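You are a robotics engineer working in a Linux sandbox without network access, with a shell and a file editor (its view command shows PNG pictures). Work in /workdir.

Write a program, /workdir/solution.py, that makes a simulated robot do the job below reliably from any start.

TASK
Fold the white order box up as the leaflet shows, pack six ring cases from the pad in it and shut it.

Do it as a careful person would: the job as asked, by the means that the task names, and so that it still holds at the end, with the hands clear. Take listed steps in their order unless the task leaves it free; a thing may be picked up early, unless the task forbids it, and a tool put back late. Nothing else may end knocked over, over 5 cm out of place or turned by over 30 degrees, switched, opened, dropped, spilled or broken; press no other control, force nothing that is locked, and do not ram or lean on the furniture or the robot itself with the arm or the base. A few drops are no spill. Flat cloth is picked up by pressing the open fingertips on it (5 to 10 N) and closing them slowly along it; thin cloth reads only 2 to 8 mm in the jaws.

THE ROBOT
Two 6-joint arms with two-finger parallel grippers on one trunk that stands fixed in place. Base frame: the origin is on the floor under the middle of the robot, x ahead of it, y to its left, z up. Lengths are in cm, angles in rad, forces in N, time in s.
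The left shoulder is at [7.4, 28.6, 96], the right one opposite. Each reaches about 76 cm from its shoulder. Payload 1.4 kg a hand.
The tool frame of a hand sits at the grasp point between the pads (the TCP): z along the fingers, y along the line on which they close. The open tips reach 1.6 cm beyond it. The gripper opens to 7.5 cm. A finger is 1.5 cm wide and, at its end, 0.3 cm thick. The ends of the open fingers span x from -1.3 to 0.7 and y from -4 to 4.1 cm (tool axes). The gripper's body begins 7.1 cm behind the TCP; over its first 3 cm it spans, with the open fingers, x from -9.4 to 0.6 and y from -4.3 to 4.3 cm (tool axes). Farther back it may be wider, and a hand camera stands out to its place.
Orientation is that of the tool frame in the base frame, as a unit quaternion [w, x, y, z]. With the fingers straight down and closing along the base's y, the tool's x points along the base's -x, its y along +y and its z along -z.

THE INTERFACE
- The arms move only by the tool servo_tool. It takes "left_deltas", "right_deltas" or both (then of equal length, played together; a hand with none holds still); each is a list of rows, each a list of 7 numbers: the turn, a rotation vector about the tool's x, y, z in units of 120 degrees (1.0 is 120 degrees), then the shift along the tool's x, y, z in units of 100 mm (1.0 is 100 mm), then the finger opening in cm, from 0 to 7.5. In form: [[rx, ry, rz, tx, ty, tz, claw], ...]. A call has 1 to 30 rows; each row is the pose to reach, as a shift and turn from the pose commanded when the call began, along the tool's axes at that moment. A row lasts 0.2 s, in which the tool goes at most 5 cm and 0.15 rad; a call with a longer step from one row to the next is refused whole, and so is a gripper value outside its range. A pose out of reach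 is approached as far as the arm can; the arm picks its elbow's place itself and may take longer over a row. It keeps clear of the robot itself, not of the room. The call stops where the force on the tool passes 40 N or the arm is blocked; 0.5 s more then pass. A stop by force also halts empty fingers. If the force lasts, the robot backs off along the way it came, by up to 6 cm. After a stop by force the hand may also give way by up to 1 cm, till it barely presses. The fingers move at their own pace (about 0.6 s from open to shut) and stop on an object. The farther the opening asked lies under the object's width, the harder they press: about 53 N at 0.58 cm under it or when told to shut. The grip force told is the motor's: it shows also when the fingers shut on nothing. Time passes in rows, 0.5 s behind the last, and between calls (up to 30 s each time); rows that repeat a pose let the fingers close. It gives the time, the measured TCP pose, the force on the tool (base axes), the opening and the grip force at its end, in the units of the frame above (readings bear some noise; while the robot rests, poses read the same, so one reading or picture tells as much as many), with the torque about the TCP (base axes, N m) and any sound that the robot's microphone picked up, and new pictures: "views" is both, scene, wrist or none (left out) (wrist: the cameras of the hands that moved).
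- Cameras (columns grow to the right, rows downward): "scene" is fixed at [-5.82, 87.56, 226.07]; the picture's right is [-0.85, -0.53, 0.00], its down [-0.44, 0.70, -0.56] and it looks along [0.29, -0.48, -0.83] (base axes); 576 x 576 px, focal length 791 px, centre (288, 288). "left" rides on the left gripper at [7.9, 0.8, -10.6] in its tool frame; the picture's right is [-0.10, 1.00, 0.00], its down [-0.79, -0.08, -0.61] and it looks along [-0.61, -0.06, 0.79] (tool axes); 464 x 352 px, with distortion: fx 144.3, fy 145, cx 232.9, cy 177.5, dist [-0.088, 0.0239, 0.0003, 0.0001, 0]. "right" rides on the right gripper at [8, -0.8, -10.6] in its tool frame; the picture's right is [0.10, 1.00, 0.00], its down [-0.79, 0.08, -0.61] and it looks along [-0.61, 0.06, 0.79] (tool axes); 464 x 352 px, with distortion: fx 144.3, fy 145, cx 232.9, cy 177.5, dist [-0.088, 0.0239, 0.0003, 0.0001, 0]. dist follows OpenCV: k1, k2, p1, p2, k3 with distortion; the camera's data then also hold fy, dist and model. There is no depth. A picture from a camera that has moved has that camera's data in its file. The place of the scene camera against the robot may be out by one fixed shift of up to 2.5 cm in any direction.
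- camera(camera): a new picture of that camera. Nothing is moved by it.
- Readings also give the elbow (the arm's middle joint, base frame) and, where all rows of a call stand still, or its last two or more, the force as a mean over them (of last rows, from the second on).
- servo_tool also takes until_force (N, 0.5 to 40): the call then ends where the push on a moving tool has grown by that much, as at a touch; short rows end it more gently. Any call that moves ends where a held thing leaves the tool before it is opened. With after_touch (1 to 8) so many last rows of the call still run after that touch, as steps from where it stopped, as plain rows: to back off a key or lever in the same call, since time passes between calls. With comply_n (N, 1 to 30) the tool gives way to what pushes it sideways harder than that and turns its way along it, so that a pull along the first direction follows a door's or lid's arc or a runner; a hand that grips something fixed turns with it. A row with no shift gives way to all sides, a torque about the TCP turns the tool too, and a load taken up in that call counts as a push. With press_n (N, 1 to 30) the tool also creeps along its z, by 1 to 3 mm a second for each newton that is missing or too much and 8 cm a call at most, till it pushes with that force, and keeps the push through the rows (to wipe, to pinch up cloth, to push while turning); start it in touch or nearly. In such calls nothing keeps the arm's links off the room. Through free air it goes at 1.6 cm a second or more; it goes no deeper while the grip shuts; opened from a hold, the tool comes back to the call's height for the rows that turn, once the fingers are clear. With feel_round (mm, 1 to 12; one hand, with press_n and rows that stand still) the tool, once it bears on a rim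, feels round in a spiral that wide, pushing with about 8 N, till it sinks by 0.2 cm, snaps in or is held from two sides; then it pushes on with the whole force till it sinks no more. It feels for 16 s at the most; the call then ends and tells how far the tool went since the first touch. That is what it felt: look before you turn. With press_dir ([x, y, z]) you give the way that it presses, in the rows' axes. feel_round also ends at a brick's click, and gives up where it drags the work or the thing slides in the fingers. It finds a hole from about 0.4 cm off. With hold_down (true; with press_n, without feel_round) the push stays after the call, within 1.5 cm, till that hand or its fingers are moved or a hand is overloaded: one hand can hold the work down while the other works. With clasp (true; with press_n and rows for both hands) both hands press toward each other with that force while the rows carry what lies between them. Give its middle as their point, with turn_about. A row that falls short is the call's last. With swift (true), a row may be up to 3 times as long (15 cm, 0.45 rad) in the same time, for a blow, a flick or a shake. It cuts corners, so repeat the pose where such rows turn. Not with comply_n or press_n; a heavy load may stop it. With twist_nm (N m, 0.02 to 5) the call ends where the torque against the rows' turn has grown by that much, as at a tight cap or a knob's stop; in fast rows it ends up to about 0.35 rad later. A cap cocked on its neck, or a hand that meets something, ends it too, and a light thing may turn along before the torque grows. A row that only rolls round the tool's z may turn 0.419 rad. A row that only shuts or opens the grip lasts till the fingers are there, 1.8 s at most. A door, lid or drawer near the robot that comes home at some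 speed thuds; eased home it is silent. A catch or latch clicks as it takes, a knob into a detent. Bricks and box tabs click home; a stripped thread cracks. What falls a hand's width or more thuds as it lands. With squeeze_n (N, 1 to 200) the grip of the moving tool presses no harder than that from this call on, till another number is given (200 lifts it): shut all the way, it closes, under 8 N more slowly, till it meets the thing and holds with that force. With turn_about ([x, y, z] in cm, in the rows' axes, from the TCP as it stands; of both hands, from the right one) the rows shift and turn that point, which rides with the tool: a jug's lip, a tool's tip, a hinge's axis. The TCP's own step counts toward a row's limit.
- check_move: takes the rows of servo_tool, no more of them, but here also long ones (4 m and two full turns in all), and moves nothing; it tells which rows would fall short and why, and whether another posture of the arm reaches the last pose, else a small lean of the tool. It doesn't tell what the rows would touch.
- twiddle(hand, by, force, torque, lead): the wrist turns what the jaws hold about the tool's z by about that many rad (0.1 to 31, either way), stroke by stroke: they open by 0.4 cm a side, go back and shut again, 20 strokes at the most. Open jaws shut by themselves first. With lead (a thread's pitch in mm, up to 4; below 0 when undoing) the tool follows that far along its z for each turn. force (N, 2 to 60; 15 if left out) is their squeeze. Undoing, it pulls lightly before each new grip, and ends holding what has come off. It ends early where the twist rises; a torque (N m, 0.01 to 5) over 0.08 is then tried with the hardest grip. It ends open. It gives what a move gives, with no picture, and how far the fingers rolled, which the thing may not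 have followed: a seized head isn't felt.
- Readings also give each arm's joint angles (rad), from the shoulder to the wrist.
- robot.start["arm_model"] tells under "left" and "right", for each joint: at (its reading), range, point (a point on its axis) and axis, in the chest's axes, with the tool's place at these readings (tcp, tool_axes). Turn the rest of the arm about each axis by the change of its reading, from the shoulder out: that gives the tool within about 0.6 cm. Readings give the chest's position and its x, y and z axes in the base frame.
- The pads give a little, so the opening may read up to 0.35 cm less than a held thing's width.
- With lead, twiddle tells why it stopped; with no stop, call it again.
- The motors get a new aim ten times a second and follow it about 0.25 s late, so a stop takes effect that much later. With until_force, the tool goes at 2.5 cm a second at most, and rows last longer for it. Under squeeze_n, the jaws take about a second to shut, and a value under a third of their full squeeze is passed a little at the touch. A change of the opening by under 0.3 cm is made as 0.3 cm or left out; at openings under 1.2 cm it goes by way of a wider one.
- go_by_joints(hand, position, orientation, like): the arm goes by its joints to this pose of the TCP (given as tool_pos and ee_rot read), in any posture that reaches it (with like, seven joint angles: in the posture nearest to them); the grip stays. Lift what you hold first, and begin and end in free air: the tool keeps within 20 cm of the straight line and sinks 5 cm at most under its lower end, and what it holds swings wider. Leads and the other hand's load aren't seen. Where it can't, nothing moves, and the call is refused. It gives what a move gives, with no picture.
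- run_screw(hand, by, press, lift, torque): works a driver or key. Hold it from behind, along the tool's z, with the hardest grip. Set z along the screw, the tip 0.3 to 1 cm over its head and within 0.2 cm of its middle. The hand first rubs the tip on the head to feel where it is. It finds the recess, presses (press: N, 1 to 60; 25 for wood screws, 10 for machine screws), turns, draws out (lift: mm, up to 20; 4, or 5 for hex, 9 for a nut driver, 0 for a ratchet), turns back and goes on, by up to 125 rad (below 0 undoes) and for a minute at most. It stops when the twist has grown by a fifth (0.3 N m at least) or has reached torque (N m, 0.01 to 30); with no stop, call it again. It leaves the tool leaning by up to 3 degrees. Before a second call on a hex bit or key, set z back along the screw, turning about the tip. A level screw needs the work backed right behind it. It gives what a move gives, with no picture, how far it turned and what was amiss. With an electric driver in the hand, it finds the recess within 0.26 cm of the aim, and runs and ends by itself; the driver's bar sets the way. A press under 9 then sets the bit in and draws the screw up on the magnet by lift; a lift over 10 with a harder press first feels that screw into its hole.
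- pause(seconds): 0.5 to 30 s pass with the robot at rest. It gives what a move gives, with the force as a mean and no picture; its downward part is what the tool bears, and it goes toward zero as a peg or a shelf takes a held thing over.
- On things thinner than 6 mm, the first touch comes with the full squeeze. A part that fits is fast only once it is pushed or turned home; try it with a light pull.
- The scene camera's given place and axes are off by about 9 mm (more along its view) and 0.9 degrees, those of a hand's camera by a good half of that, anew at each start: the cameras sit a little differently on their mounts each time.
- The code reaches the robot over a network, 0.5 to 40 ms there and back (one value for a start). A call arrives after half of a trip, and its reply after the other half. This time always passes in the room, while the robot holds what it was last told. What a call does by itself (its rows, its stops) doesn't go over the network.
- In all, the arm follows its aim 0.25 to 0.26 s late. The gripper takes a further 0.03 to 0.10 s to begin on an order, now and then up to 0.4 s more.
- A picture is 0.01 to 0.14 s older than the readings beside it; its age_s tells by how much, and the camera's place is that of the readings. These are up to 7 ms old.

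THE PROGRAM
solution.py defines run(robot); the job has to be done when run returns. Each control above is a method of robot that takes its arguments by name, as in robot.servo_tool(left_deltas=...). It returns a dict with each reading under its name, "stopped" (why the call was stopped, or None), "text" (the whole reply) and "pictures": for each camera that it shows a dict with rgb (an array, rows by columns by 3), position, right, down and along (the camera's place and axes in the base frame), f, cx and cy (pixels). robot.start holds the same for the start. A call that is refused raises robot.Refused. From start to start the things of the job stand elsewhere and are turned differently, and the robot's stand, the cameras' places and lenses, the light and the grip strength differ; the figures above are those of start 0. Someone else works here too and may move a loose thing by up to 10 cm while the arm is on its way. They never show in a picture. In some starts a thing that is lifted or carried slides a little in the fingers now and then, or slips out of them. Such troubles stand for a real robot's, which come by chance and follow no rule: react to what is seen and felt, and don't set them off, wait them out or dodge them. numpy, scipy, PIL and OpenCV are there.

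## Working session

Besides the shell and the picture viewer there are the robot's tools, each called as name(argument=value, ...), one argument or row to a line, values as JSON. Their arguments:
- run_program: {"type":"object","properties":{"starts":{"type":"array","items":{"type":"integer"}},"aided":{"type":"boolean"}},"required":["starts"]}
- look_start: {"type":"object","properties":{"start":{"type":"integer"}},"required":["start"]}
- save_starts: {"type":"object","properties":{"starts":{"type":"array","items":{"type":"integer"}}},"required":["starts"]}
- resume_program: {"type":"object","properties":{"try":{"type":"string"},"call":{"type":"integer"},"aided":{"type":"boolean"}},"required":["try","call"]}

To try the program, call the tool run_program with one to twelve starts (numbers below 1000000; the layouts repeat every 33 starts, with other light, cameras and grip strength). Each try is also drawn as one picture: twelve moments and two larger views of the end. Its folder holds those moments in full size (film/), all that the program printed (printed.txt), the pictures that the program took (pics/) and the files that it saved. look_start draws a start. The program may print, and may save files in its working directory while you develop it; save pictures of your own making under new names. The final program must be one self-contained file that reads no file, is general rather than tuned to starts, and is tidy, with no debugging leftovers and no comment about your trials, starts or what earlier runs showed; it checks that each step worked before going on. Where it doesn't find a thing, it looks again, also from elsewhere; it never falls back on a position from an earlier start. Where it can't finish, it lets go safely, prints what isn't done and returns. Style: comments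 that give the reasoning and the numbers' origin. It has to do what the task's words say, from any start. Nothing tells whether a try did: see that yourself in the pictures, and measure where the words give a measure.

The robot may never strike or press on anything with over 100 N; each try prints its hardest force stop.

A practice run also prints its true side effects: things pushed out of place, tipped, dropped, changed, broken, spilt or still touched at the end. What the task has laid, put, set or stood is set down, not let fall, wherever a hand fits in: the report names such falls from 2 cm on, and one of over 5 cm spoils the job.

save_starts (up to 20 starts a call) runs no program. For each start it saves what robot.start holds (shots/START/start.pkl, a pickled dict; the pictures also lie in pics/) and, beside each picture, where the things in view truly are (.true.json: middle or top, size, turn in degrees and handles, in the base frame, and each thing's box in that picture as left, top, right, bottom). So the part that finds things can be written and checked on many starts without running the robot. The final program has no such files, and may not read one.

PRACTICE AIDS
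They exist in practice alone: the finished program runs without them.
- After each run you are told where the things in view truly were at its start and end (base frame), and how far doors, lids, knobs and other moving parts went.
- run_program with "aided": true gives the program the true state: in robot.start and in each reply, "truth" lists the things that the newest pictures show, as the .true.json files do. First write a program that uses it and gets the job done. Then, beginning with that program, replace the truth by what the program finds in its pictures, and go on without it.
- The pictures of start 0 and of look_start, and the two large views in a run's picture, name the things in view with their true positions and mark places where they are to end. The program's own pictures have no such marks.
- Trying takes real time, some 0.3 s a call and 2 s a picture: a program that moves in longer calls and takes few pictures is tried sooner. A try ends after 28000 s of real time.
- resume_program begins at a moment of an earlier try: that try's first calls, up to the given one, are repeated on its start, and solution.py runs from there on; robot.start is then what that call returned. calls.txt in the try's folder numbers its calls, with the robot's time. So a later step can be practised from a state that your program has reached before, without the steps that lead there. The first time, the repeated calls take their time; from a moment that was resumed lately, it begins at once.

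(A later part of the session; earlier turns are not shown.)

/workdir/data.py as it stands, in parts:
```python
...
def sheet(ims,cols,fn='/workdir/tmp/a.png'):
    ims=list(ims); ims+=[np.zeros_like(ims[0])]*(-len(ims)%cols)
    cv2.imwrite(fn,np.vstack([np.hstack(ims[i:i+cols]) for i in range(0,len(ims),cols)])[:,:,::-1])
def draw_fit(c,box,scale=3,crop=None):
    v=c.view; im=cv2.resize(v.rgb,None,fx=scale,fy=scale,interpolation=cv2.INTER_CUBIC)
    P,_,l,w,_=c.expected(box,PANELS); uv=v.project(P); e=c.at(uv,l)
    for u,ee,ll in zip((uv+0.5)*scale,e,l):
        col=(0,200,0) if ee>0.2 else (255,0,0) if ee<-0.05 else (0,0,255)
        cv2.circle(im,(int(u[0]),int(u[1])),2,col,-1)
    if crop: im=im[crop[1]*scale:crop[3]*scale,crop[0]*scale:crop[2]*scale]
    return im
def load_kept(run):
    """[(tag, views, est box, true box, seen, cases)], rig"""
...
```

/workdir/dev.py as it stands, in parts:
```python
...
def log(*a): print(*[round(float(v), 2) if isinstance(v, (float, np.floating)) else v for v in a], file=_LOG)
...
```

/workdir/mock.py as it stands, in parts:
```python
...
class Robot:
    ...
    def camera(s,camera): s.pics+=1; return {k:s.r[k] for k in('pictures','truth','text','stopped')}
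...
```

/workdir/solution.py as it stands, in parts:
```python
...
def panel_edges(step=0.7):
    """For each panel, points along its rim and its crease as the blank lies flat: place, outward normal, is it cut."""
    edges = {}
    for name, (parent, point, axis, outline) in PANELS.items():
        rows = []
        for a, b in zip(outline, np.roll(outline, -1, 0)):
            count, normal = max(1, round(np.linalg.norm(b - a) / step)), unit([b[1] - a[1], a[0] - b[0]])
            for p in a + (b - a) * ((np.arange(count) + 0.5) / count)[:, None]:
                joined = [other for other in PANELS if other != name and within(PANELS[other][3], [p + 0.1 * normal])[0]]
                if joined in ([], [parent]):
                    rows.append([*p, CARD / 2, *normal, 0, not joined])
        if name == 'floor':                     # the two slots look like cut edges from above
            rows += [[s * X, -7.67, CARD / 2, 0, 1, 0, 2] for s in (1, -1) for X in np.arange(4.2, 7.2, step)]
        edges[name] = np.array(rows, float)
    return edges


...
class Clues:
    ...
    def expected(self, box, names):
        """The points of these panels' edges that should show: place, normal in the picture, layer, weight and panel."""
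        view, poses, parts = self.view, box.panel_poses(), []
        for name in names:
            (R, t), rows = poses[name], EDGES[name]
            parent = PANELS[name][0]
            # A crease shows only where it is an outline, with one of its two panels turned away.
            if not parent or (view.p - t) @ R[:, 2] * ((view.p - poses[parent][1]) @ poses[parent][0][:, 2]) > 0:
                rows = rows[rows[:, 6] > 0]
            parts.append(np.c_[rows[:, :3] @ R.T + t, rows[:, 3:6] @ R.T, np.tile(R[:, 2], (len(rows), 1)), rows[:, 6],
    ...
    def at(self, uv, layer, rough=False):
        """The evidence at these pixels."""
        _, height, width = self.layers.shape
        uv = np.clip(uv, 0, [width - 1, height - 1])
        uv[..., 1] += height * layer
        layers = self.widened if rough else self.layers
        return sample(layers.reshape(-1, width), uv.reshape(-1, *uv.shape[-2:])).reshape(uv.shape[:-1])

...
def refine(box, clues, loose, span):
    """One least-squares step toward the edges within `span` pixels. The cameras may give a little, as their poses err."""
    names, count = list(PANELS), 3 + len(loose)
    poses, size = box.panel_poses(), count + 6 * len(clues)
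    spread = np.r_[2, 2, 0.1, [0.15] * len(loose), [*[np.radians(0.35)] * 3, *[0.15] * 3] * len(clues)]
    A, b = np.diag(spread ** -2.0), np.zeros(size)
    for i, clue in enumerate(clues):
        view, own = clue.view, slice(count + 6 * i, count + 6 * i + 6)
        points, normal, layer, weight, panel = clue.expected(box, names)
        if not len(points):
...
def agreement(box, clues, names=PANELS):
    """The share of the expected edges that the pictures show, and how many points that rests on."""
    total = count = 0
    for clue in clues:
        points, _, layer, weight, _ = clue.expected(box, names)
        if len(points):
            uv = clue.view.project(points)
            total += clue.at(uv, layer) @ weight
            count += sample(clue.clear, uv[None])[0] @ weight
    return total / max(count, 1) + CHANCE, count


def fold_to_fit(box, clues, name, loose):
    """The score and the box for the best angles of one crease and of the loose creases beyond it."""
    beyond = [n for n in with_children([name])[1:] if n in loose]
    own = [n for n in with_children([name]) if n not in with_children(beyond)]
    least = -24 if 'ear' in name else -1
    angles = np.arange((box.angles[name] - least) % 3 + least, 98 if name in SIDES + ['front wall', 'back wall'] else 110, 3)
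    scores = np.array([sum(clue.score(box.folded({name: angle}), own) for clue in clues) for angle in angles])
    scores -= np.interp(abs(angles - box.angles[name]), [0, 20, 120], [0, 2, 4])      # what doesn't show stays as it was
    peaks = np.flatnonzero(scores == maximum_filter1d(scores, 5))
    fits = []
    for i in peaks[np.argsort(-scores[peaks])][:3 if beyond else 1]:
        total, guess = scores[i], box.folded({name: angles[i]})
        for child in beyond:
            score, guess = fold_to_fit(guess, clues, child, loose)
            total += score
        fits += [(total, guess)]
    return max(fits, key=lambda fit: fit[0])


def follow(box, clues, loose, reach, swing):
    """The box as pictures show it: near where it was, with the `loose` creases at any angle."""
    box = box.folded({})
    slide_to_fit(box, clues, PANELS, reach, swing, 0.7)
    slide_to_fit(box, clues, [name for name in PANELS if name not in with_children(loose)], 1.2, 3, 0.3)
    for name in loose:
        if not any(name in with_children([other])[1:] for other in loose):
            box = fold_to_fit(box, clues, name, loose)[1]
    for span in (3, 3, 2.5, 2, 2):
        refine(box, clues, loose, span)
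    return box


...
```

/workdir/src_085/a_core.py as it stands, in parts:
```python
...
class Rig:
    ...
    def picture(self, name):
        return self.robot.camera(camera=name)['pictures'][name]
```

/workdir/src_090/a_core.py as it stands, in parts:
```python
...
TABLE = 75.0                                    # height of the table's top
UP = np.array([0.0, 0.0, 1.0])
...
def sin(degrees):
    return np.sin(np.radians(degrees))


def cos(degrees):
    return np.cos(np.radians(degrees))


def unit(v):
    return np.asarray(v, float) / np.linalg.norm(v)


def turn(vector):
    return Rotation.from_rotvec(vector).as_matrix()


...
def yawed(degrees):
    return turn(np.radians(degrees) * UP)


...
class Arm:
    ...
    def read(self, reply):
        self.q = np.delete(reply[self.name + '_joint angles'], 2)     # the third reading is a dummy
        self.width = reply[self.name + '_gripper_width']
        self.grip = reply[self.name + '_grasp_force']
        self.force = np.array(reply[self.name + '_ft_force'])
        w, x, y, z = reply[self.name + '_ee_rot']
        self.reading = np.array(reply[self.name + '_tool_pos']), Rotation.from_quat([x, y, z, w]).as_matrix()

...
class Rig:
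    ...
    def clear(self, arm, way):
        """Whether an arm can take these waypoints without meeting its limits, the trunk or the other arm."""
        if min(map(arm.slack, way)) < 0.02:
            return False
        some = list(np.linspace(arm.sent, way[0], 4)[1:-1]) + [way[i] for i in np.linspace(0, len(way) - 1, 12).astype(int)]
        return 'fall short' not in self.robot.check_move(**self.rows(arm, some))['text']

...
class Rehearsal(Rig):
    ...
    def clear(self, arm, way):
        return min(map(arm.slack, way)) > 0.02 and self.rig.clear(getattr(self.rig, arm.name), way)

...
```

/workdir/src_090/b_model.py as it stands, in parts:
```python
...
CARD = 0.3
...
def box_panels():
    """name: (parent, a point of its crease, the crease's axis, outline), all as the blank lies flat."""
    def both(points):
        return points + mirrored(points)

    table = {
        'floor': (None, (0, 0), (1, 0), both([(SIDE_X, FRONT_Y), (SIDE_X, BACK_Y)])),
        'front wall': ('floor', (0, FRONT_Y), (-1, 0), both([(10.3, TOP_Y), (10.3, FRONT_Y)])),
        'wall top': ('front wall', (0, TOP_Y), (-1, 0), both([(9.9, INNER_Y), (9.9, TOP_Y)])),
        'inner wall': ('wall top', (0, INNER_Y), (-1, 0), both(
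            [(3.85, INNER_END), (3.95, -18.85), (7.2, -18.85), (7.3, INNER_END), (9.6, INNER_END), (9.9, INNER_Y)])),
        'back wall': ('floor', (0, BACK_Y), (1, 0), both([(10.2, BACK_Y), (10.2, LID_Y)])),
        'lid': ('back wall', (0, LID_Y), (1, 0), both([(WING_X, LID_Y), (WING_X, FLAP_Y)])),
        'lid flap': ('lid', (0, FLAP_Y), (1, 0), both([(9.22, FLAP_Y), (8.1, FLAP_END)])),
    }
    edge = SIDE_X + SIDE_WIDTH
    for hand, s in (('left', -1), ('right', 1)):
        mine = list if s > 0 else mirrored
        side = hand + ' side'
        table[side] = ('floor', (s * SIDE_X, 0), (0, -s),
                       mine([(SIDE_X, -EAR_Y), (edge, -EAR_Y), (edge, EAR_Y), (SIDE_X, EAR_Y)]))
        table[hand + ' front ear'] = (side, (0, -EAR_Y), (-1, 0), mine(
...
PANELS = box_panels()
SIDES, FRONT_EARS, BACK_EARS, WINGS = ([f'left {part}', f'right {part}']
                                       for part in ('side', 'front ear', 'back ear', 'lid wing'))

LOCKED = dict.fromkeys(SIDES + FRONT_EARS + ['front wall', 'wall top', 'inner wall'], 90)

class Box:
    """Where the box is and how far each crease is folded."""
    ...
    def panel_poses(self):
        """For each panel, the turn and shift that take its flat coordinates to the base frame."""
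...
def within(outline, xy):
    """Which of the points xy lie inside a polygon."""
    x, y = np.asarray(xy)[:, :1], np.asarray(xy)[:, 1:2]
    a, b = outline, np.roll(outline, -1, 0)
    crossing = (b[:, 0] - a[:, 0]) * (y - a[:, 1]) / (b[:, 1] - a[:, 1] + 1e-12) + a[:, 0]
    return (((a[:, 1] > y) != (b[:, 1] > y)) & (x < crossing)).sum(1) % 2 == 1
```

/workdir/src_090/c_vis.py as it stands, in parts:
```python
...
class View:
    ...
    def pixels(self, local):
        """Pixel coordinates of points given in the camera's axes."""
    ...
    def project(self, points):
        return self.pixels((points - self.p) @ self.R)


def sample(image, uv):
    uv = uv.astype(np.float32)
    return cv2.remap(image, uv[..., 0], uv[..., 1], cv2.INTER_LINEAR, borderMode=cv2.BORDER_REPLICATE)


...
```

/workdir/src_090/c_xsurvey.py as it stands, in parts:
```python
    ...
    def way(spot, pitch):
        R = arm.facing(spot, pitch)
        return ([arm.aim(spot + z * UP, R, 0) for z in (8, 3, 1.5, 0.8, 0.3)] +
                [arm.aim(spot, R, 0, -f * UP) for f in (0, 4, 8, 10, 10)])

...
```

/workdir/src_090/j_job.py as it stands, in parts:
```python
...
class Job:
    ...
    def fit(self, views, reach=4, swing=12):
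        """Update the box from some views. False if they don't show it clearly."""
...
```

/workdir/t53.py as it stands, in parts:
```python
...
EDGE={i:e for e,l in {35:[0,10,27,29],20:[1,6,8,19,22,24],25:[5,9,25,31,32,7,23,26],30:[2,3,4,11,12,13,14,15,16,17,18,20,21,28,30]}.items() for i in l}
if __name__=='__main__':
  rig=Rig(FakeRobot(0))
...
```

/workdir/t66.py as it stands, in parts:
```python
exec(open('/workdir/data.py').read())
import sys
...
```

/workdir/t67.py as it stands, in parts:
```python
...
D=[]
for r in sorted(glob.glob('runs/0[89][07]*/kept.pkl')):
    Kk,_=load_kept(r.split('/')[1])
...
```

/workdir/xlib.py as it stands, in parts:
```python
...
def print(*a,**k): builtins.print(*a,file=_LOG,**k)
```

```bash
cd /workdir; python3 - <<'E'
import re
s=open('src/a_core.py').read()
s=s.replace("    return Rotation.from_rotvec(vector).as_matrix()","    return cv2.Rodrigues(np.asarray(vector, float))[0]")
open('src/a_core.py','w').write(s)
s=open('src/b_model.py').read()
s=s.replace("LOCKED = dict.fromkeys(SIDES + FRONT_EARS + ['front wall', 'wall top', 'inner wall'], 90)","LOCKED = dict.fromkeys(SIDES + FRONT_EARS + ['front wall'], 90) | {'wall top': 80, 'inner wall': 99}")
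open('src/b_model.py','w').write(s)
E
cat > src/c_wtrack.py <<'E'


# ------------------------------------------------------------------------------- following the box

def panel_edges(step=0.7):
    """For each panel, points along its rim and its crease as the blank lies flat: place, outward normal, is it cut."""
    edges = {}
    for name, (parent, point, axis, outline) in PANELS.items():
        rows = []
        for a, b in zip(outline, np.roll(outline, -1, 0)):
            count, normal = max(1, round(np.linalg.norm(b - a) / step)), unit([b[1] - a[1], a[0] - b[0]])
            for p in a + (b - a) * ((np.arange(count) + 0.5) / count)[:, None]:
                joined = [other for other in PANELS if other != name and within(PANELS[other][3], [p + 0.1 * normal])[0]]
                if joined in ([], [parent]):
                    rows.append([*p, CARD / 2, *normal, 0, not joined])
        if name == 'floor':                     # the two slots look like cut edges from above
            rows += [[s * X, -7.67, CARD / 2, 0, 1, 0, 2] for s in (1, -1) for X in np.arange(4.2, 7.2, step)]
        edges[name] = np.array(rows, float)
    return edges


EDGES = panel_edges()
RIMS = {name: np.insert(np.linspace(outline, np.roll(outline, -1, 0), 6, False, axis=1).reshape(-1, 2), 2, CARD / 2, 1)
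        for name, (*_, outline) in PANELS.items()}
PATCH = 1.5                                     # the panels' faces are sampled this far apart
FACES = {name: spots[within(outline, spots)] for name, (*_, outline) in PANELS.items()
         for spots in [np.array(list(product(np.arange(-14.25, 15, PATCH), np.arange(-18, 33, PATCH), [CARD / 2])))]}
CHANCE = 0.3                                    # a pixel that looks less like an edge than this speaks against one
AREA = 1 / 25                                   # what a pixel of card counts, where a point on an edge counts 1
NUDGES = np.array(list(product((-1.5, 0, 1.5), repeat=2)))[:, None]       # pixels by which a camera's pose may err
BINS = 8                                        # directions in which a picture's edges are told apart
BR0, BR1, W0, W1, W2, SLIP, POS = 0.012, 0.04, 0.5, 2.0, 2.0, 0.04, 0.5


def with_children(names):
    names = set(names)
    for name, (parent, *_) in PANELS.items():
        if parent in names:
            names.add(name)
    return [name for name in PANELS if name in names]


def card_or_not(colour):
    """From 1 for card to -1 for table or floor, given the logarithms of a picture's colours less those of white.

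    In light and in shade the table is bluer than the card by 0.07. The light's own colour varies over a picture.
    """
    warmth, green = colour @ np.float32([1, 0, -1]), colour @ np.float32([-0.5, 1, -0.5])
    for _ in range(3):
        cast = (warmth + 0.07 * (warmth < -0.035))[::4, ::4]
        plain = np.float32((abs(cast) < 0.023) & (abs(green) < 0.06)[::4, ::4] & (colour[::4, ::4, 1] > -0.9))
        cast = cv2.GaussianBlur(cast * plain, (0, 0), 12) / (cv2.GaussianBlur(plain, (0, 0), 12) + 0.02)
        warmth -= cv2.resize(cast, warmth.shape[::-1])
    return np.where(green > 0.06, -1, np.clip(warmth / 0.0175 + 2, -1, 1) * (warmth > -0.3))      # a case may hide card


class Clues:
    """How much each pixel of a picture looks like card, and like an edge of it.

    There is a layer for each direction of a plain edge, and a last one for the brown of a cut face.
    """

    def __init__(self, view, farthest=60):
        def peaks(strength, floor, full):
            strongest = cv2.dilate(strength.max(0), np.ones((5, 5)))
            return (strength / (strongest + 0.002)) ** 2 * np.clip((strongest - floor) / (full - floor), 0, 1)

        self.view = view
        rgb = view.rgb.astype(np.float32)
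        grey = rgb.mean(2)
        white = np.percentile(grey, 90)
        smooth = cv2.GaussianBlur(np.log(rgb + 0.1 * white), (0, 0), 0.9)
        x, y = (cv2.Sobel(smooth, -1, *order, scale=1 / 8) for order in ((1, 0), (0, 1)))
        xx, xy, yy = (cv2.Sobel(smooth, -1, *order, scale=1 / 4) for order in ((2, 0), (1, 1), (0, 2)))
        energy = []
        for c, s in np.float32([cos(np.arange(BINS) * 180 / BINS), sin(np.arange(BINS) * 180 / BINS)]).T:
            # An edge is a step, or the dark line of a gap, or both.
            step, line = x * c + y * s, np.maximum(0, xx * c * c + 2 * xy * c * s + yy * s * s)
            energy += [np.sqrt((step ** 2 + 1.4 * line ** 2) @ np.float32([1 / 3] * 3))]
        brown = cv2.morphologyEx(smooth @ np.float32([1, -0.4, -0.6]), cv2.MORPH_TOPHAT, np.ones((9, 9)))
        # The hands, which are black, say nothing either way.
        dark = cv2.morphologyEx((grey < 0.33 * white).astype(np.uint8), cv2.MORPH_OPEN, np.ones((7, 7)))
        self.clear = 1 - cv2.dilate(dark, np.ones((7, 7))).astype(np.float32)
        self.clear[:3] = self.clear[-3:] = self.clear[:, :3] = self.clear[:, -3:] = 0
        likeness = np.concatenate([peaks(np.array(energy), 0.012, 0.037), peaks(brown[None], BR0, BR1)])
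        self.layers = ((likeness - CHANCE) * self.clear).astype(np.float32)
        self.widened = np.array([cv2.blur(cv2.dilate(layer, np.ones((5, 5))), (3, 3)) for layer in self.layers])
        light = rgb.min(2)
        card = card_or_not(smooth - np.median(smooth[light >= np.percentile(light, 88)], 0)) * self.clear
        # The leaflet and the wall look like card as well, so a likeness counts only with the table behind it.
        table = np.zeros_like(card)
        corners = np.array([[0, -70, TABLE], [farthest, -70, TABLE], [farthest, 90, TABLE], [0, 90, TABLE]])
        self.fill(table, np.linspace(corners, np.roll(corners, -1, 0), 40, axis=1).reshape(-1, 3))
        self.card = np.minimum(card, POS * table)

    def fill(self, mask, rim):
        cv2.fillPoly(mask, [np.int32(np.clip(self.view.project(rim), -3000, 3000) * 8)], 1, shift=3)

    def covered(self, box, names):
        """Which pixels these panels cover."""
        mask, poses = np.zeros(self.card.shape, np.uint8), box.panel_poses()
        for name in names:
            self.fill(mask, RIMS[name] @ poses[name][0].T + poses[name][1])
        return mask

    def expected(self, box, names):
        """The points of these panels' edges that should show: place, normal in the picture, layer, weight and panel."""
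        view, poses, parts = self.view, box.panel_poses(), []
        for name in names:
            (R, t), rows = poses[name], EDGES[name]
            parent = PANELS[name][0]
            # A crease shows only where it is an outline, with one of its two panels turned away.
            if not parent or (view.p - t) @ R[:, 2] * ((view.p - poses[parent][1]) @ poses[parent][0][:, 2]) > 0:
                rows = rows[rows[:, 6] > 0]
            parts.append(np.column_stack([rows[:, :3] @ R.T + t, rows[:, 3:6] @ R.T, np.broadcast_to(R[:, 2], (len(rows), 3)),
                                          rows[:, 6], np.full(len(rows), list(PANELS).index(name))]))
        points, out, face, cut, panel = np.split(np.concatenate(parts), [3, 6, 9, 10], 1)
        sight = view.p - points
        sight /= np.linalg.norm(sight, axis=1)[:, None]
        # Where the cut face is turned away, the edge is the rim of the face toward the camera.
        hidden = np.clip(1 - 4 * (sight * out).sum(1), 0, 1)
        points = points + CARD / 2 * face * (np.sign((sight * face).sum(1)) * hidden)[:, None]
        shows = sight @ view.R[:, 2] < -0.35
        for name, (R, t) in poses.items():
            if R[2, 2] < 0.995 or (R @ PANELS[name][1] + t)[2] > TABLE + 1:           # what lies flat hides nothing
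                local, eye = (points - t) @ R - CARD / 2 * UP, (view.p - t) @ R - CARD / 2 * UP
                share = local[:, 2] / (local[:, 2] - eye[2] + 1e-9)
                behind = (share > 0) & (share < 1) & (abs(local[:, 2]) > 0.2)
                if behind.any():
                    shows[behind] &= ~within(PANELS[name][3], (local + share[:, None] * (eye - local))[behind])
        here, ahead, beside = view.project(points + [0 * face, 0.1 * np.cross(face, out), CARD * face])
        length = np.linalg.norm(ahead - here, axis=1) + 1e-9
        normal = (ahead - here)[:, ::-1] * [-1, 1] / length[:, None]
        width = abs(((beside - here) * normal).sum(1)) * (hidden == 0) * (cut[:, 0] == 1)       # of the cut face, in pixels
        plain, brown = np.flatnonzero(shows & (width < W1)), np.flatnonzero(shows & (width > W0))
        both = np.r_[plain, brown]
        layer = np.r_[np.round(np.arctan2(normal[plain, 1], normal[plain, 0]) / np.pi * BINS) % BINS, [BINS] * len(brown)]
        weight = np.clip(length[both] * 2, 0.2, 1) * np.r_[np.where(cut[plain, 0], 1, 0.5), np.minimum(W2, 1.5 * (width[brown] - W0))]
        return points[both], normal[both], layer, weight, panel[both, 0].astype(int)

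    def at(self, uv, layer, rough=False):
        """The evidence at these pixels."""
        _, height, width = self.layers.shape
        uv = np.clip(uv, 0, [width - 1, height - 1])
        uv[..., 1] += height * layer
        layers = self.widened if rough else self.layers
        return sample(layers.reshape(-1, width), uv.reshape(-1, *uv.shape[-2:])).reshape(uv.shape[:-1])

    def score(self, box, names, taken=0):
        """The evidence for these panels: for their edges, and for their faces where no others have `taken` the pixels."""
        points, _, layer, weight, _ = self.expected(box, names)
        faces = AREA * self.card[self.covered(box, names) > taken].sum()
        if not len(points):
            return faces
        return faces + (self.at(self.view.project(points) + NUDGES, layer) @ weight - SLIP * np.hypot(*NUDGES.T)[0] * weight.sum()).max()


def slide_to_fit(box, clues, reach, swing, step):
    """Try the box at shifts of up to `reach` and turns of up to `swing`, and put it where it fits best."""
    shifts = np.array([(x, y, 0) for x, y in product(np.arange(-reach, reach + 1e-6, step), repeat=2)])
    turns = np.linspace(-swing, swing, 2 * int(np.ceil(swing / step / 4)) + 1)
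    scores = np.zeros((len(turns), len(shifts)))
    spots = np.concatenate([FACES[name] @ R.T + t + PATCH * np.r_[[0 * UP], R.T[:2]][:, None]
                            for name, (R, t) in box.panel_poses().items()], 1)
    for clue in clues:
        points, _, layer, weight, _ = clue.expected(box, PANELS)
        uv = clue.view.project(spots)
        area = np.minimum(abs(np.linalg.det(np.stack(uv[1:] - uv[0], 1))), 150)
        amiss = cv2.blur(np.minimum(clue.card, 0), (3, 3))                    # no face lies where the table shows
        for row, angle in zip(scores, turns if len(points) else []):
            turned = (np.r_[points, spots[0]] - box.at(0, 0)) @ yawed(angle).T + box.at(0, 0)
            uv = clue.view.project(turned + shifts[:, None])
            row += clue.at(uv[:, :len(points)], layer, step > 0.5) @ weight + AREA * sample(amiss, uv[:, len(points):]) @ area
    i, j = np.unravel_index(np.argmax(scores), scores.shape)
    box.x, box.y, box.yaw = box.x + shifts[j, 0], box.y + shifts[j, 1], box.yaw + turns[i]


def refine(box, clues, loose, span):
    """One least-squares step toward the edges within `span` pixels. The cameras may give a little, as their poses err."""
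    names, count = list(PANELS), 3 + len(loose)
    poses, size = box.panel_poses(), count + 6 * len(clues)
    spread = np.r_[2, 2, 0.1, [0.15] * len(loose), [*[np.radians(0.35)] * 3, *[0.15] * 3] * len(clues)]
    A, b = np.diag(spread ** -2.0), np.zeros(size)
    for i, clue in enumerate(clues):
        view, own = clue.view, slice(count + 6 * i, count + 6 * i + 6)
        points, normal, layer, weight, panel = clue.expected(box, names)
        if not len(points):
            continue
        uv, s = view.project(points), np.arange(-span, span + 0.1, 0.25)
        profile = clue.at(uv + s[:, None, None] * normal, layer) - 0.15 * (s[:, None] / span) ** 2
        peak = np.maximum(0, profile - profile.max(0) + 0.15)
        found = s @ peak / peak.sum(0)
        weight = weight * (profile.max(0) > 0.1) * (abs(found) < span - 0.3) / (1 + (found / (0.35 * span)) ** 2) / 1.5 ** 2
        motions = np.zeros((size, len(points), 3))
        motions[:2], motions[2] = np.eye(3)[:2, None], np.cross(UP, points - box.at(0, 0))
        for motion, name in zip(motions[3:], loose):
            (R, t), (_, point, axis, _) = poses[name], PANELS[name]
            moved = np.isin(panel, [names.index(n) for n in with_children([name])])
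            motion[moved] = np.cross(R @ axis, points[moved] - R @ point - t)
        motions[own] = [*-np.cross(np.eye(3)[:, None], points - view.p), *-np.eye(3)[:, None].repeat(len(points), 1)]
        J = ((view.project(points + 1e-3 * motions) - uv) * normal).sum(2) / 1e-3
        A += J * weight @ J.T
        b += J @ (weight * found)
        b[own] -= view.nudge / spread[own] ** 2
    step = np.linalg.solve(A, b)
    box.x, box.y, box.yaw = box.x + step[0], box.y + step[1], box.yaw + np.degrees(step[2])
    for name, change in zip(loose, np.degrees(step[3:])):
        box.angles[name] += change
    for clue, own in zip(clues, step[count:].reshape(-1, 6)):
        clue.view.R, clue.view.p = turn(own[:3]) @ clue.view.R, clue.view.p + own[3:]
        clue.view.nudge += own


def agreement(box, clues, names=PANELS):
    """The share of the expected edges that the pictures show, and how many points that rests on."""
    total = count = 0
    for clue in clues:
        points, _, layer, weight, _ = clue.expected(box, names)
        if len(points):
            uv = clue.view.project(points)
            total += clue.at(uv, layer) @ weight
            count += sample(clue.clear, uv[None])[0] @ weight
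    return total / max(count, 1) + CHANCE, count


def fold_to_fit(box, clues, name, loose):
    """The score and the box for the best angles of one crease and of the loose creases beyond it."""
    def folded(angle):
        if name == 'wall top':                  # the soft crease beyond this stiff one gives first, and rests at 74 at most
            return box.folded({name: max(0, angle - 74), 'inner wall': min(angle, 74)})
        return box.folded({name: angle})

    beyond = [n for n in with_children([name])[1:] if n in loose and n != 'inner wall']
    own = [n for n in with_children([name]) if n not in with_children(beyond)]
    taken = [clue.covered(box, [n for n in PANELS if n not in with_children([name])]) for clue in clues]
    before = box.angles[name] + box.angles['inner wall'] * (name == 'wall top')
    least = -24 if 'ear' in name else -1
    most = 98 if name in SIDES + ['front wall', 'back wall'] else 135 if name == 'wall top' else 110
    angles = np.arange((before - least) % STEP_A + least, most, STEP_A)
    scores = np.array([sum(clue.score(guess, own, mask) for clue, mask in zip(clues, taken)) for guess in map(folded, angles)])
    scores -= np.interp(abs(angles - before), [0, 20, 120], [0, P1, P2])          # what doesn't show stays as it was
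    peaks = np.flatnonzero(scores == maximum_filter1d(scores, 5))
    fits = []
    for i in peaks[np.argsort(-scores[peaks])][:2 if beyond else 1]:
        total, guess = scores[i], folded(angles[i])
        for child in beyond:
            if not any(child in with_children([other])[1:] for other in beyond):
                score, guess = fold_to_fit(guess, clues, child, loose)
                total += score
        fits += [(total, guess)]
    return max(fits, key=lambda fit: fit[0])


STEP_A, P1, P2 = 4, 2, 6


def follow(box, clues, loose, reach, swing):
    """The box as pictures show it: near where it was, with the `loose` creases at any angle."""
    box = box.folded({})
    for _ in range(2):
        before = box.folded({})
        slide_to_fit(box, clues, reach, swing, max(0.7, reach / 10))
        slide_to_fit(box, clues, 0.9, 2.4, 0.3)
        refine(box, clues, [], 2.5)
        for name in loose:
            if not any(name in with_children([other])[1:] for other in loose):
                box = fold_to_fit(box, clues, name, loose)[1]
        for span in (3, 3, 2.5, 2):
            refine(box, clues, loose, span)
        if all(abs(box.angles[name] - before.angles[name]) < 15 for name in loose):
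            break
        reach, swing = 2.1, 6                   # a wrong angle may have drawn the box aside
    return box
E
cat > t63.py <<'E'
# tracker test on kept pictures: all raised panels loose, priors partly wrong
exec(open('/workdir/data.py').read())
import sys,time
from multiprocessing import Pool
cv2.setNumThreads(1)
runs=[a for a in sys.argv[1:] if 'start' in a] or [r.split('/')[1] for r in sorted(glob.glob('runs/0[89][07]*/kept.pkl'))]; V='-v' in sys.argv
STEP=4; OFF=0
for a in sys.argv[1:]:
    if '=' in a: exec(a)
def short(n): return ''.join(w[0] for w in n.split())
def case(K,i):
    tag,views,est,T,seen,_=K[i]; rng=np.random.default_rng(i)
    T=T.folded({})
    for n in PANELS:      # angles not seen now: take them only if the same before and after
        if n not in seen:
            later=next((k[3].angles[n] for k in K[i:] if n in k[4]),None)
            if later is not None and abs(later-T.angles[n])>5: T.angles[n]=later if abs(est.angles[n]-later)<abs(est.angles[n]-T.angles[n]) else T.angles[n]
    locked=T.angles['front wall']>85
    if locked: T=T.folded(LOCKED); names=BACK_EARS+['lid flap']+(WINGS if min(T.angles[n] for n in WINGS)<80 else ['back wall','lid'])
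    else:
        names=SIDES+(BACK_EARS+FRONT_EARS if min(T.angles[n] for n in SIDES)>10 else [])
        names+=['wall top','inner wall']+['front wall']*int(T.angles['front wall']>5)
    loose=[n for n in PANELS if n in names]
    prior=Box(T.x+rng.normal()*1.2,T.y+rng.normal()*1.2,T.yaw+rng.normal()*3,{n:T.angles[n]+(rng.normal()*6 if n in loose and n!='wall top' else 0) for n in PANELS})
    wrong=[n for n in loose if n in seen and n not in ('wall top',)]
    if wrong and i%3: prior.angles[wrong[rng.integers(len(wrong))]]=[0,45,86][rng.integers(3)]
    return views,T,seen,loose,prior
def one(run):
    K,rig=load_kept(run); out=[]
    for i,(tag,views,est,T,seen,_) in enumerate(K):
        if tag!='look' or i%STEP!=OFF or 'floor' not in seen or views[0].arm is rig.right and run<'090': continue
        views,T,seen,loose,prior=case(K,i)
        t=time.process_time(); clues=[Clues(v) for v in views]; box=follow(prior,clues,loose,4,12); t=time.process_time()-t
        share,count=agreement(box,clues)
        m=[c.covered(box,PANELS)>0 for c in clues]; spill=sum(-np.minimum(c.card,0)[k].sum() for c,k in zip(clues,m))/sum(k.sum() for k in m)
        for b in (box,T): b.angles['inner wall']+=b.angles['wall top']
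        out.append((run,i,share,count,t,np.hypot(box.x-T.x,box.y-T.y),{n:(box.angles[n],T.angles[n]) for n in loose if n in seen and n!='wall top'},spill))
    return out
if __name__=='__main__':
  R=sum(Pool(2).map(one,runs,1),[])
  print(len(R),'share',np.percentile([r[2] for r in R],[0,5,50]).round(2),'spill',np.percentile([r[7] for r in R],[50,95,100]).round(3),'time',np.percentile([r[4] for r in R],[50,100]).round(1),'pos',np.percentile([r[5] for r in R],[50,95,100]).round(2))
  for n in PANELS:
    e=np.array([r[6][n][0]-r[6][n][1] for r in R if n in r[6]])
    if len(e): print(short(n),len(e),'%.1f/%.1f/%d'%(np.median(e),np.percentile(abs(e),90),(abs(e)>7).sum()),end=' | ')
  print()
  if V:
   for r in R:
    bad={short(n):(round(a),round(b)) for n,(a,b) in r[6].items() if abs(a-b)>7}
    if bad or r[5]>0.9: print(r[0][1:3]+r[0][-3:],r[1],'%.2f %.1f %.3f'%(r[2],r[5],r[7]),str(bad).replace("'",""))
E
export OMP_NUM_THREADS=1 OPENBLAS_NUM_THREADS=1; time python3 t63.py -v
```

```text
100 share [0.06 0.48 0.64] spill [0.   0.01 0.17] time [0.9 2. ] pos [0.29 0.82 9.38]
fw 7 -0.5/4.9/1 | iw 61 1.7/4.2/2 | bw 6 -2.5/2.9/0 | l 3 3.2/3.2/0 | lf 12 0.8/1.9/0 | ls 77 0.3/6.8/8 | lfe 46 0.4/2.8/3 | lbe 45 0.1/4.0/2 | llw 9 -0.5/6.5/1 | rs 77 0.7/2.1/2 | rfe 46 1.0/5.3/1 | rbe 35 0.6/1.8/1 | rlw 9 -0.3/2.2/0 | 
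87t39 24 0.67 0.3 0.001 {ls: (30, 23)}
87t39 28 0.66 0.4 0.002 {ls: (51, 17)}
87t39 32 0.63 0.4 0.002 {ls: (49, 17)}
87t39 36 0.68 0.3 0.002 {ls: (30, 17)}
87t52 12 0.64 0.1 0.000 {lfe: (-13, -2)}
90t33 8 0.42 1.1 0.042 {ls: (31, 71)}
90t33 12 0.06 9.4 0.031 {ls: (83, 71), rs: (27, 1)}
90t39 20 0.56 0.2 0.001 {iw: (41, 21)}
90t39 24 0.65 0.1 0.000 {rfe: (95, 86)}
90t41 8 0.54 0.8 0.003 {ls: (73, 81)}
90t41 24 0.63 0.2 0.002 {lfe: (102, 88)}
90t41 44 0.68 0.9 0.004 {llw: (10, 21)}
90t44 28 0.37 1.1 0.003 {lbe: (106, 94), rbe: (101, 92)}
90t46 4 0.23 1.5 0.007 {ls: (45, 0), rs: (89, 0)}
90t52 16 0.54 0.1 0.000 {iw: (50, 21)}
90t52 24 0.62 0.1 0.002 {fw: (56, 48)}
90t56 16 0.66 0.2 0.001 {lfe: (97, 88), lbe: (0, 96)}
real	0m57.446s
user	1m48.391s
sys	0m0.641s
```

```bash
cd /workdir; cat > t68.py <<'E'
# view benchmark cases: t68.py 090_start33:8 ...
exec(open('/workdir/t63.py').read().split("if __name__")[0])
ims=[]
for a in sys.argv[1:]:
    if ':' not in a: continue
    run,i=a.split(':'); K,rig=load_kept(run); views,T,seen,loose,prior=case(K,int(i))
    clues=[Clues(v) for v in views]; box=follow(prior,clues,loose,4,12)
    f=lambda b:' '.join('%s=%.0f'%(short(n),b.angles[n]) for n in loose)
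    sc=lambda b:sum(c.score(b,PANELS) for c in clues)
    print(a,'est',f(box),'|true',f(T),'|prior',f(prior),np.round([box.x-T.x,box.y-T.y,box.yaw-T.yaw],1),'score %.0f true %.0f'%(sc(box),sc(T)))
    for c in clues:
        im=draw_fit(c,box,1.5 if 0 else 2,(32,0,432,230)); ims+=[cv2.resize(im,None,fx=.6,fy=.6,interpolation=cv2.INTER_AREA)]
sheet(ims,4)
E
python3 t68.py 090_start33:8 090_start33:12 090_start46:4 090_start44:28 087_start39:28 090_start52:16 090_start56:16 090_start41:24
```

```text
090_start33:8 est wt=3 iw=3 ls=31 rs=4 |true wt=-0 iw=0 ls=71 rs=1 |prior wt=-0 iw=-2 ls=45 rs=-0 [ 0.9 -0.6  0.7] score 1496 true 1288
090_start33:12 est wt=-1 iw=3 ls=83 rs=27 |true wt=-0 iw=0 ls=71 rs=1 |prior wt=-0 iw=4 ls=81 rs=-6 [-7.6  5.5 23.5] score 837 true 687
090_start46:4 est wt=-3 iw=9 ls=45 rs=89 |true wt=-0 iw=0 ls=0 rs=0 |prior wt=-0 iw=4 ls=-9 rs=45 [ 1.5  0.3 -0.1] score 905 true -74
090_start44:28 est bw=2 l=-3 lf=108 lbe=106 rbe=101 |true bw=0 l=-0 lf=52 lbe=94 rbe=92 |prior bw=-3 l=2 lf=58 lbe=0 rbe=84 [0.4 1.1 0.1] score 1374 true 1418
087_start39:28 est wt=1 iw=19 ls=51 lfe=-1 lbe=0 rs=64 rfe=-5 rbe=92 |true wt=-0 iw=20 ls=17 lfe=0 lbe=-1 rs=64 rfe=-3 rbe=91 |prior wt=-0 iw=17 ls=45 lfe=6 lbe=-1 rs=56 rfe=-1 rbe=88 [ 0.1  0.4 -0.5] score 1733 true 1578
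090_start52:16 est fw=26 wt=-4 iw=55 ls=85 lfe=87 lbe=96 rs=85 rfe=86 rbe=95 |true fw=46 wt=1 iw=20 ls=85 lfe=87 lbe=96 rs=85 rfe=86 rbe=95 |prior fw=52 wt=1 iw=31 ls=83 lfe=90 lbe=94 rs=0 rfe=82 rbe=96 [ 0.1 -0.1 -0.5] score 1255 true 1224
090_start56:16 est fw=52 wt=40 iw=70 ls=84 lfe=97 lbe=0 rs=86 rfe=94 rbe=88 |true fw=52 wt=37 iw=72 ls=83 lfe=88 lbe=96 rs=86 rfe=88 rbe=89 |prior fw=58 wt=37 iw=83 ls=81 lfe=91 lbe=0 rs=77 rfe=84 rbe=89 [ 0.  -0.2 -0. ] score 1457 true 1377
090_start41:24 est fw=51 wt=43 iw=67 ls=82 lfe=102 lbe=94 rs=87 rfe=95 rbe=86 |true fw=52 wt=32 iw=75 ls=82 lfe=88 lbe=95 rs=86 rfe=89 rbe=86 |prior fw=51 wt=32 iw=73 ls=80 lfe=92 lbe=87 rs=92 rfe=82 rbe=85 [ 0.2 -0.1  0.2] score 1344 true 1282
```

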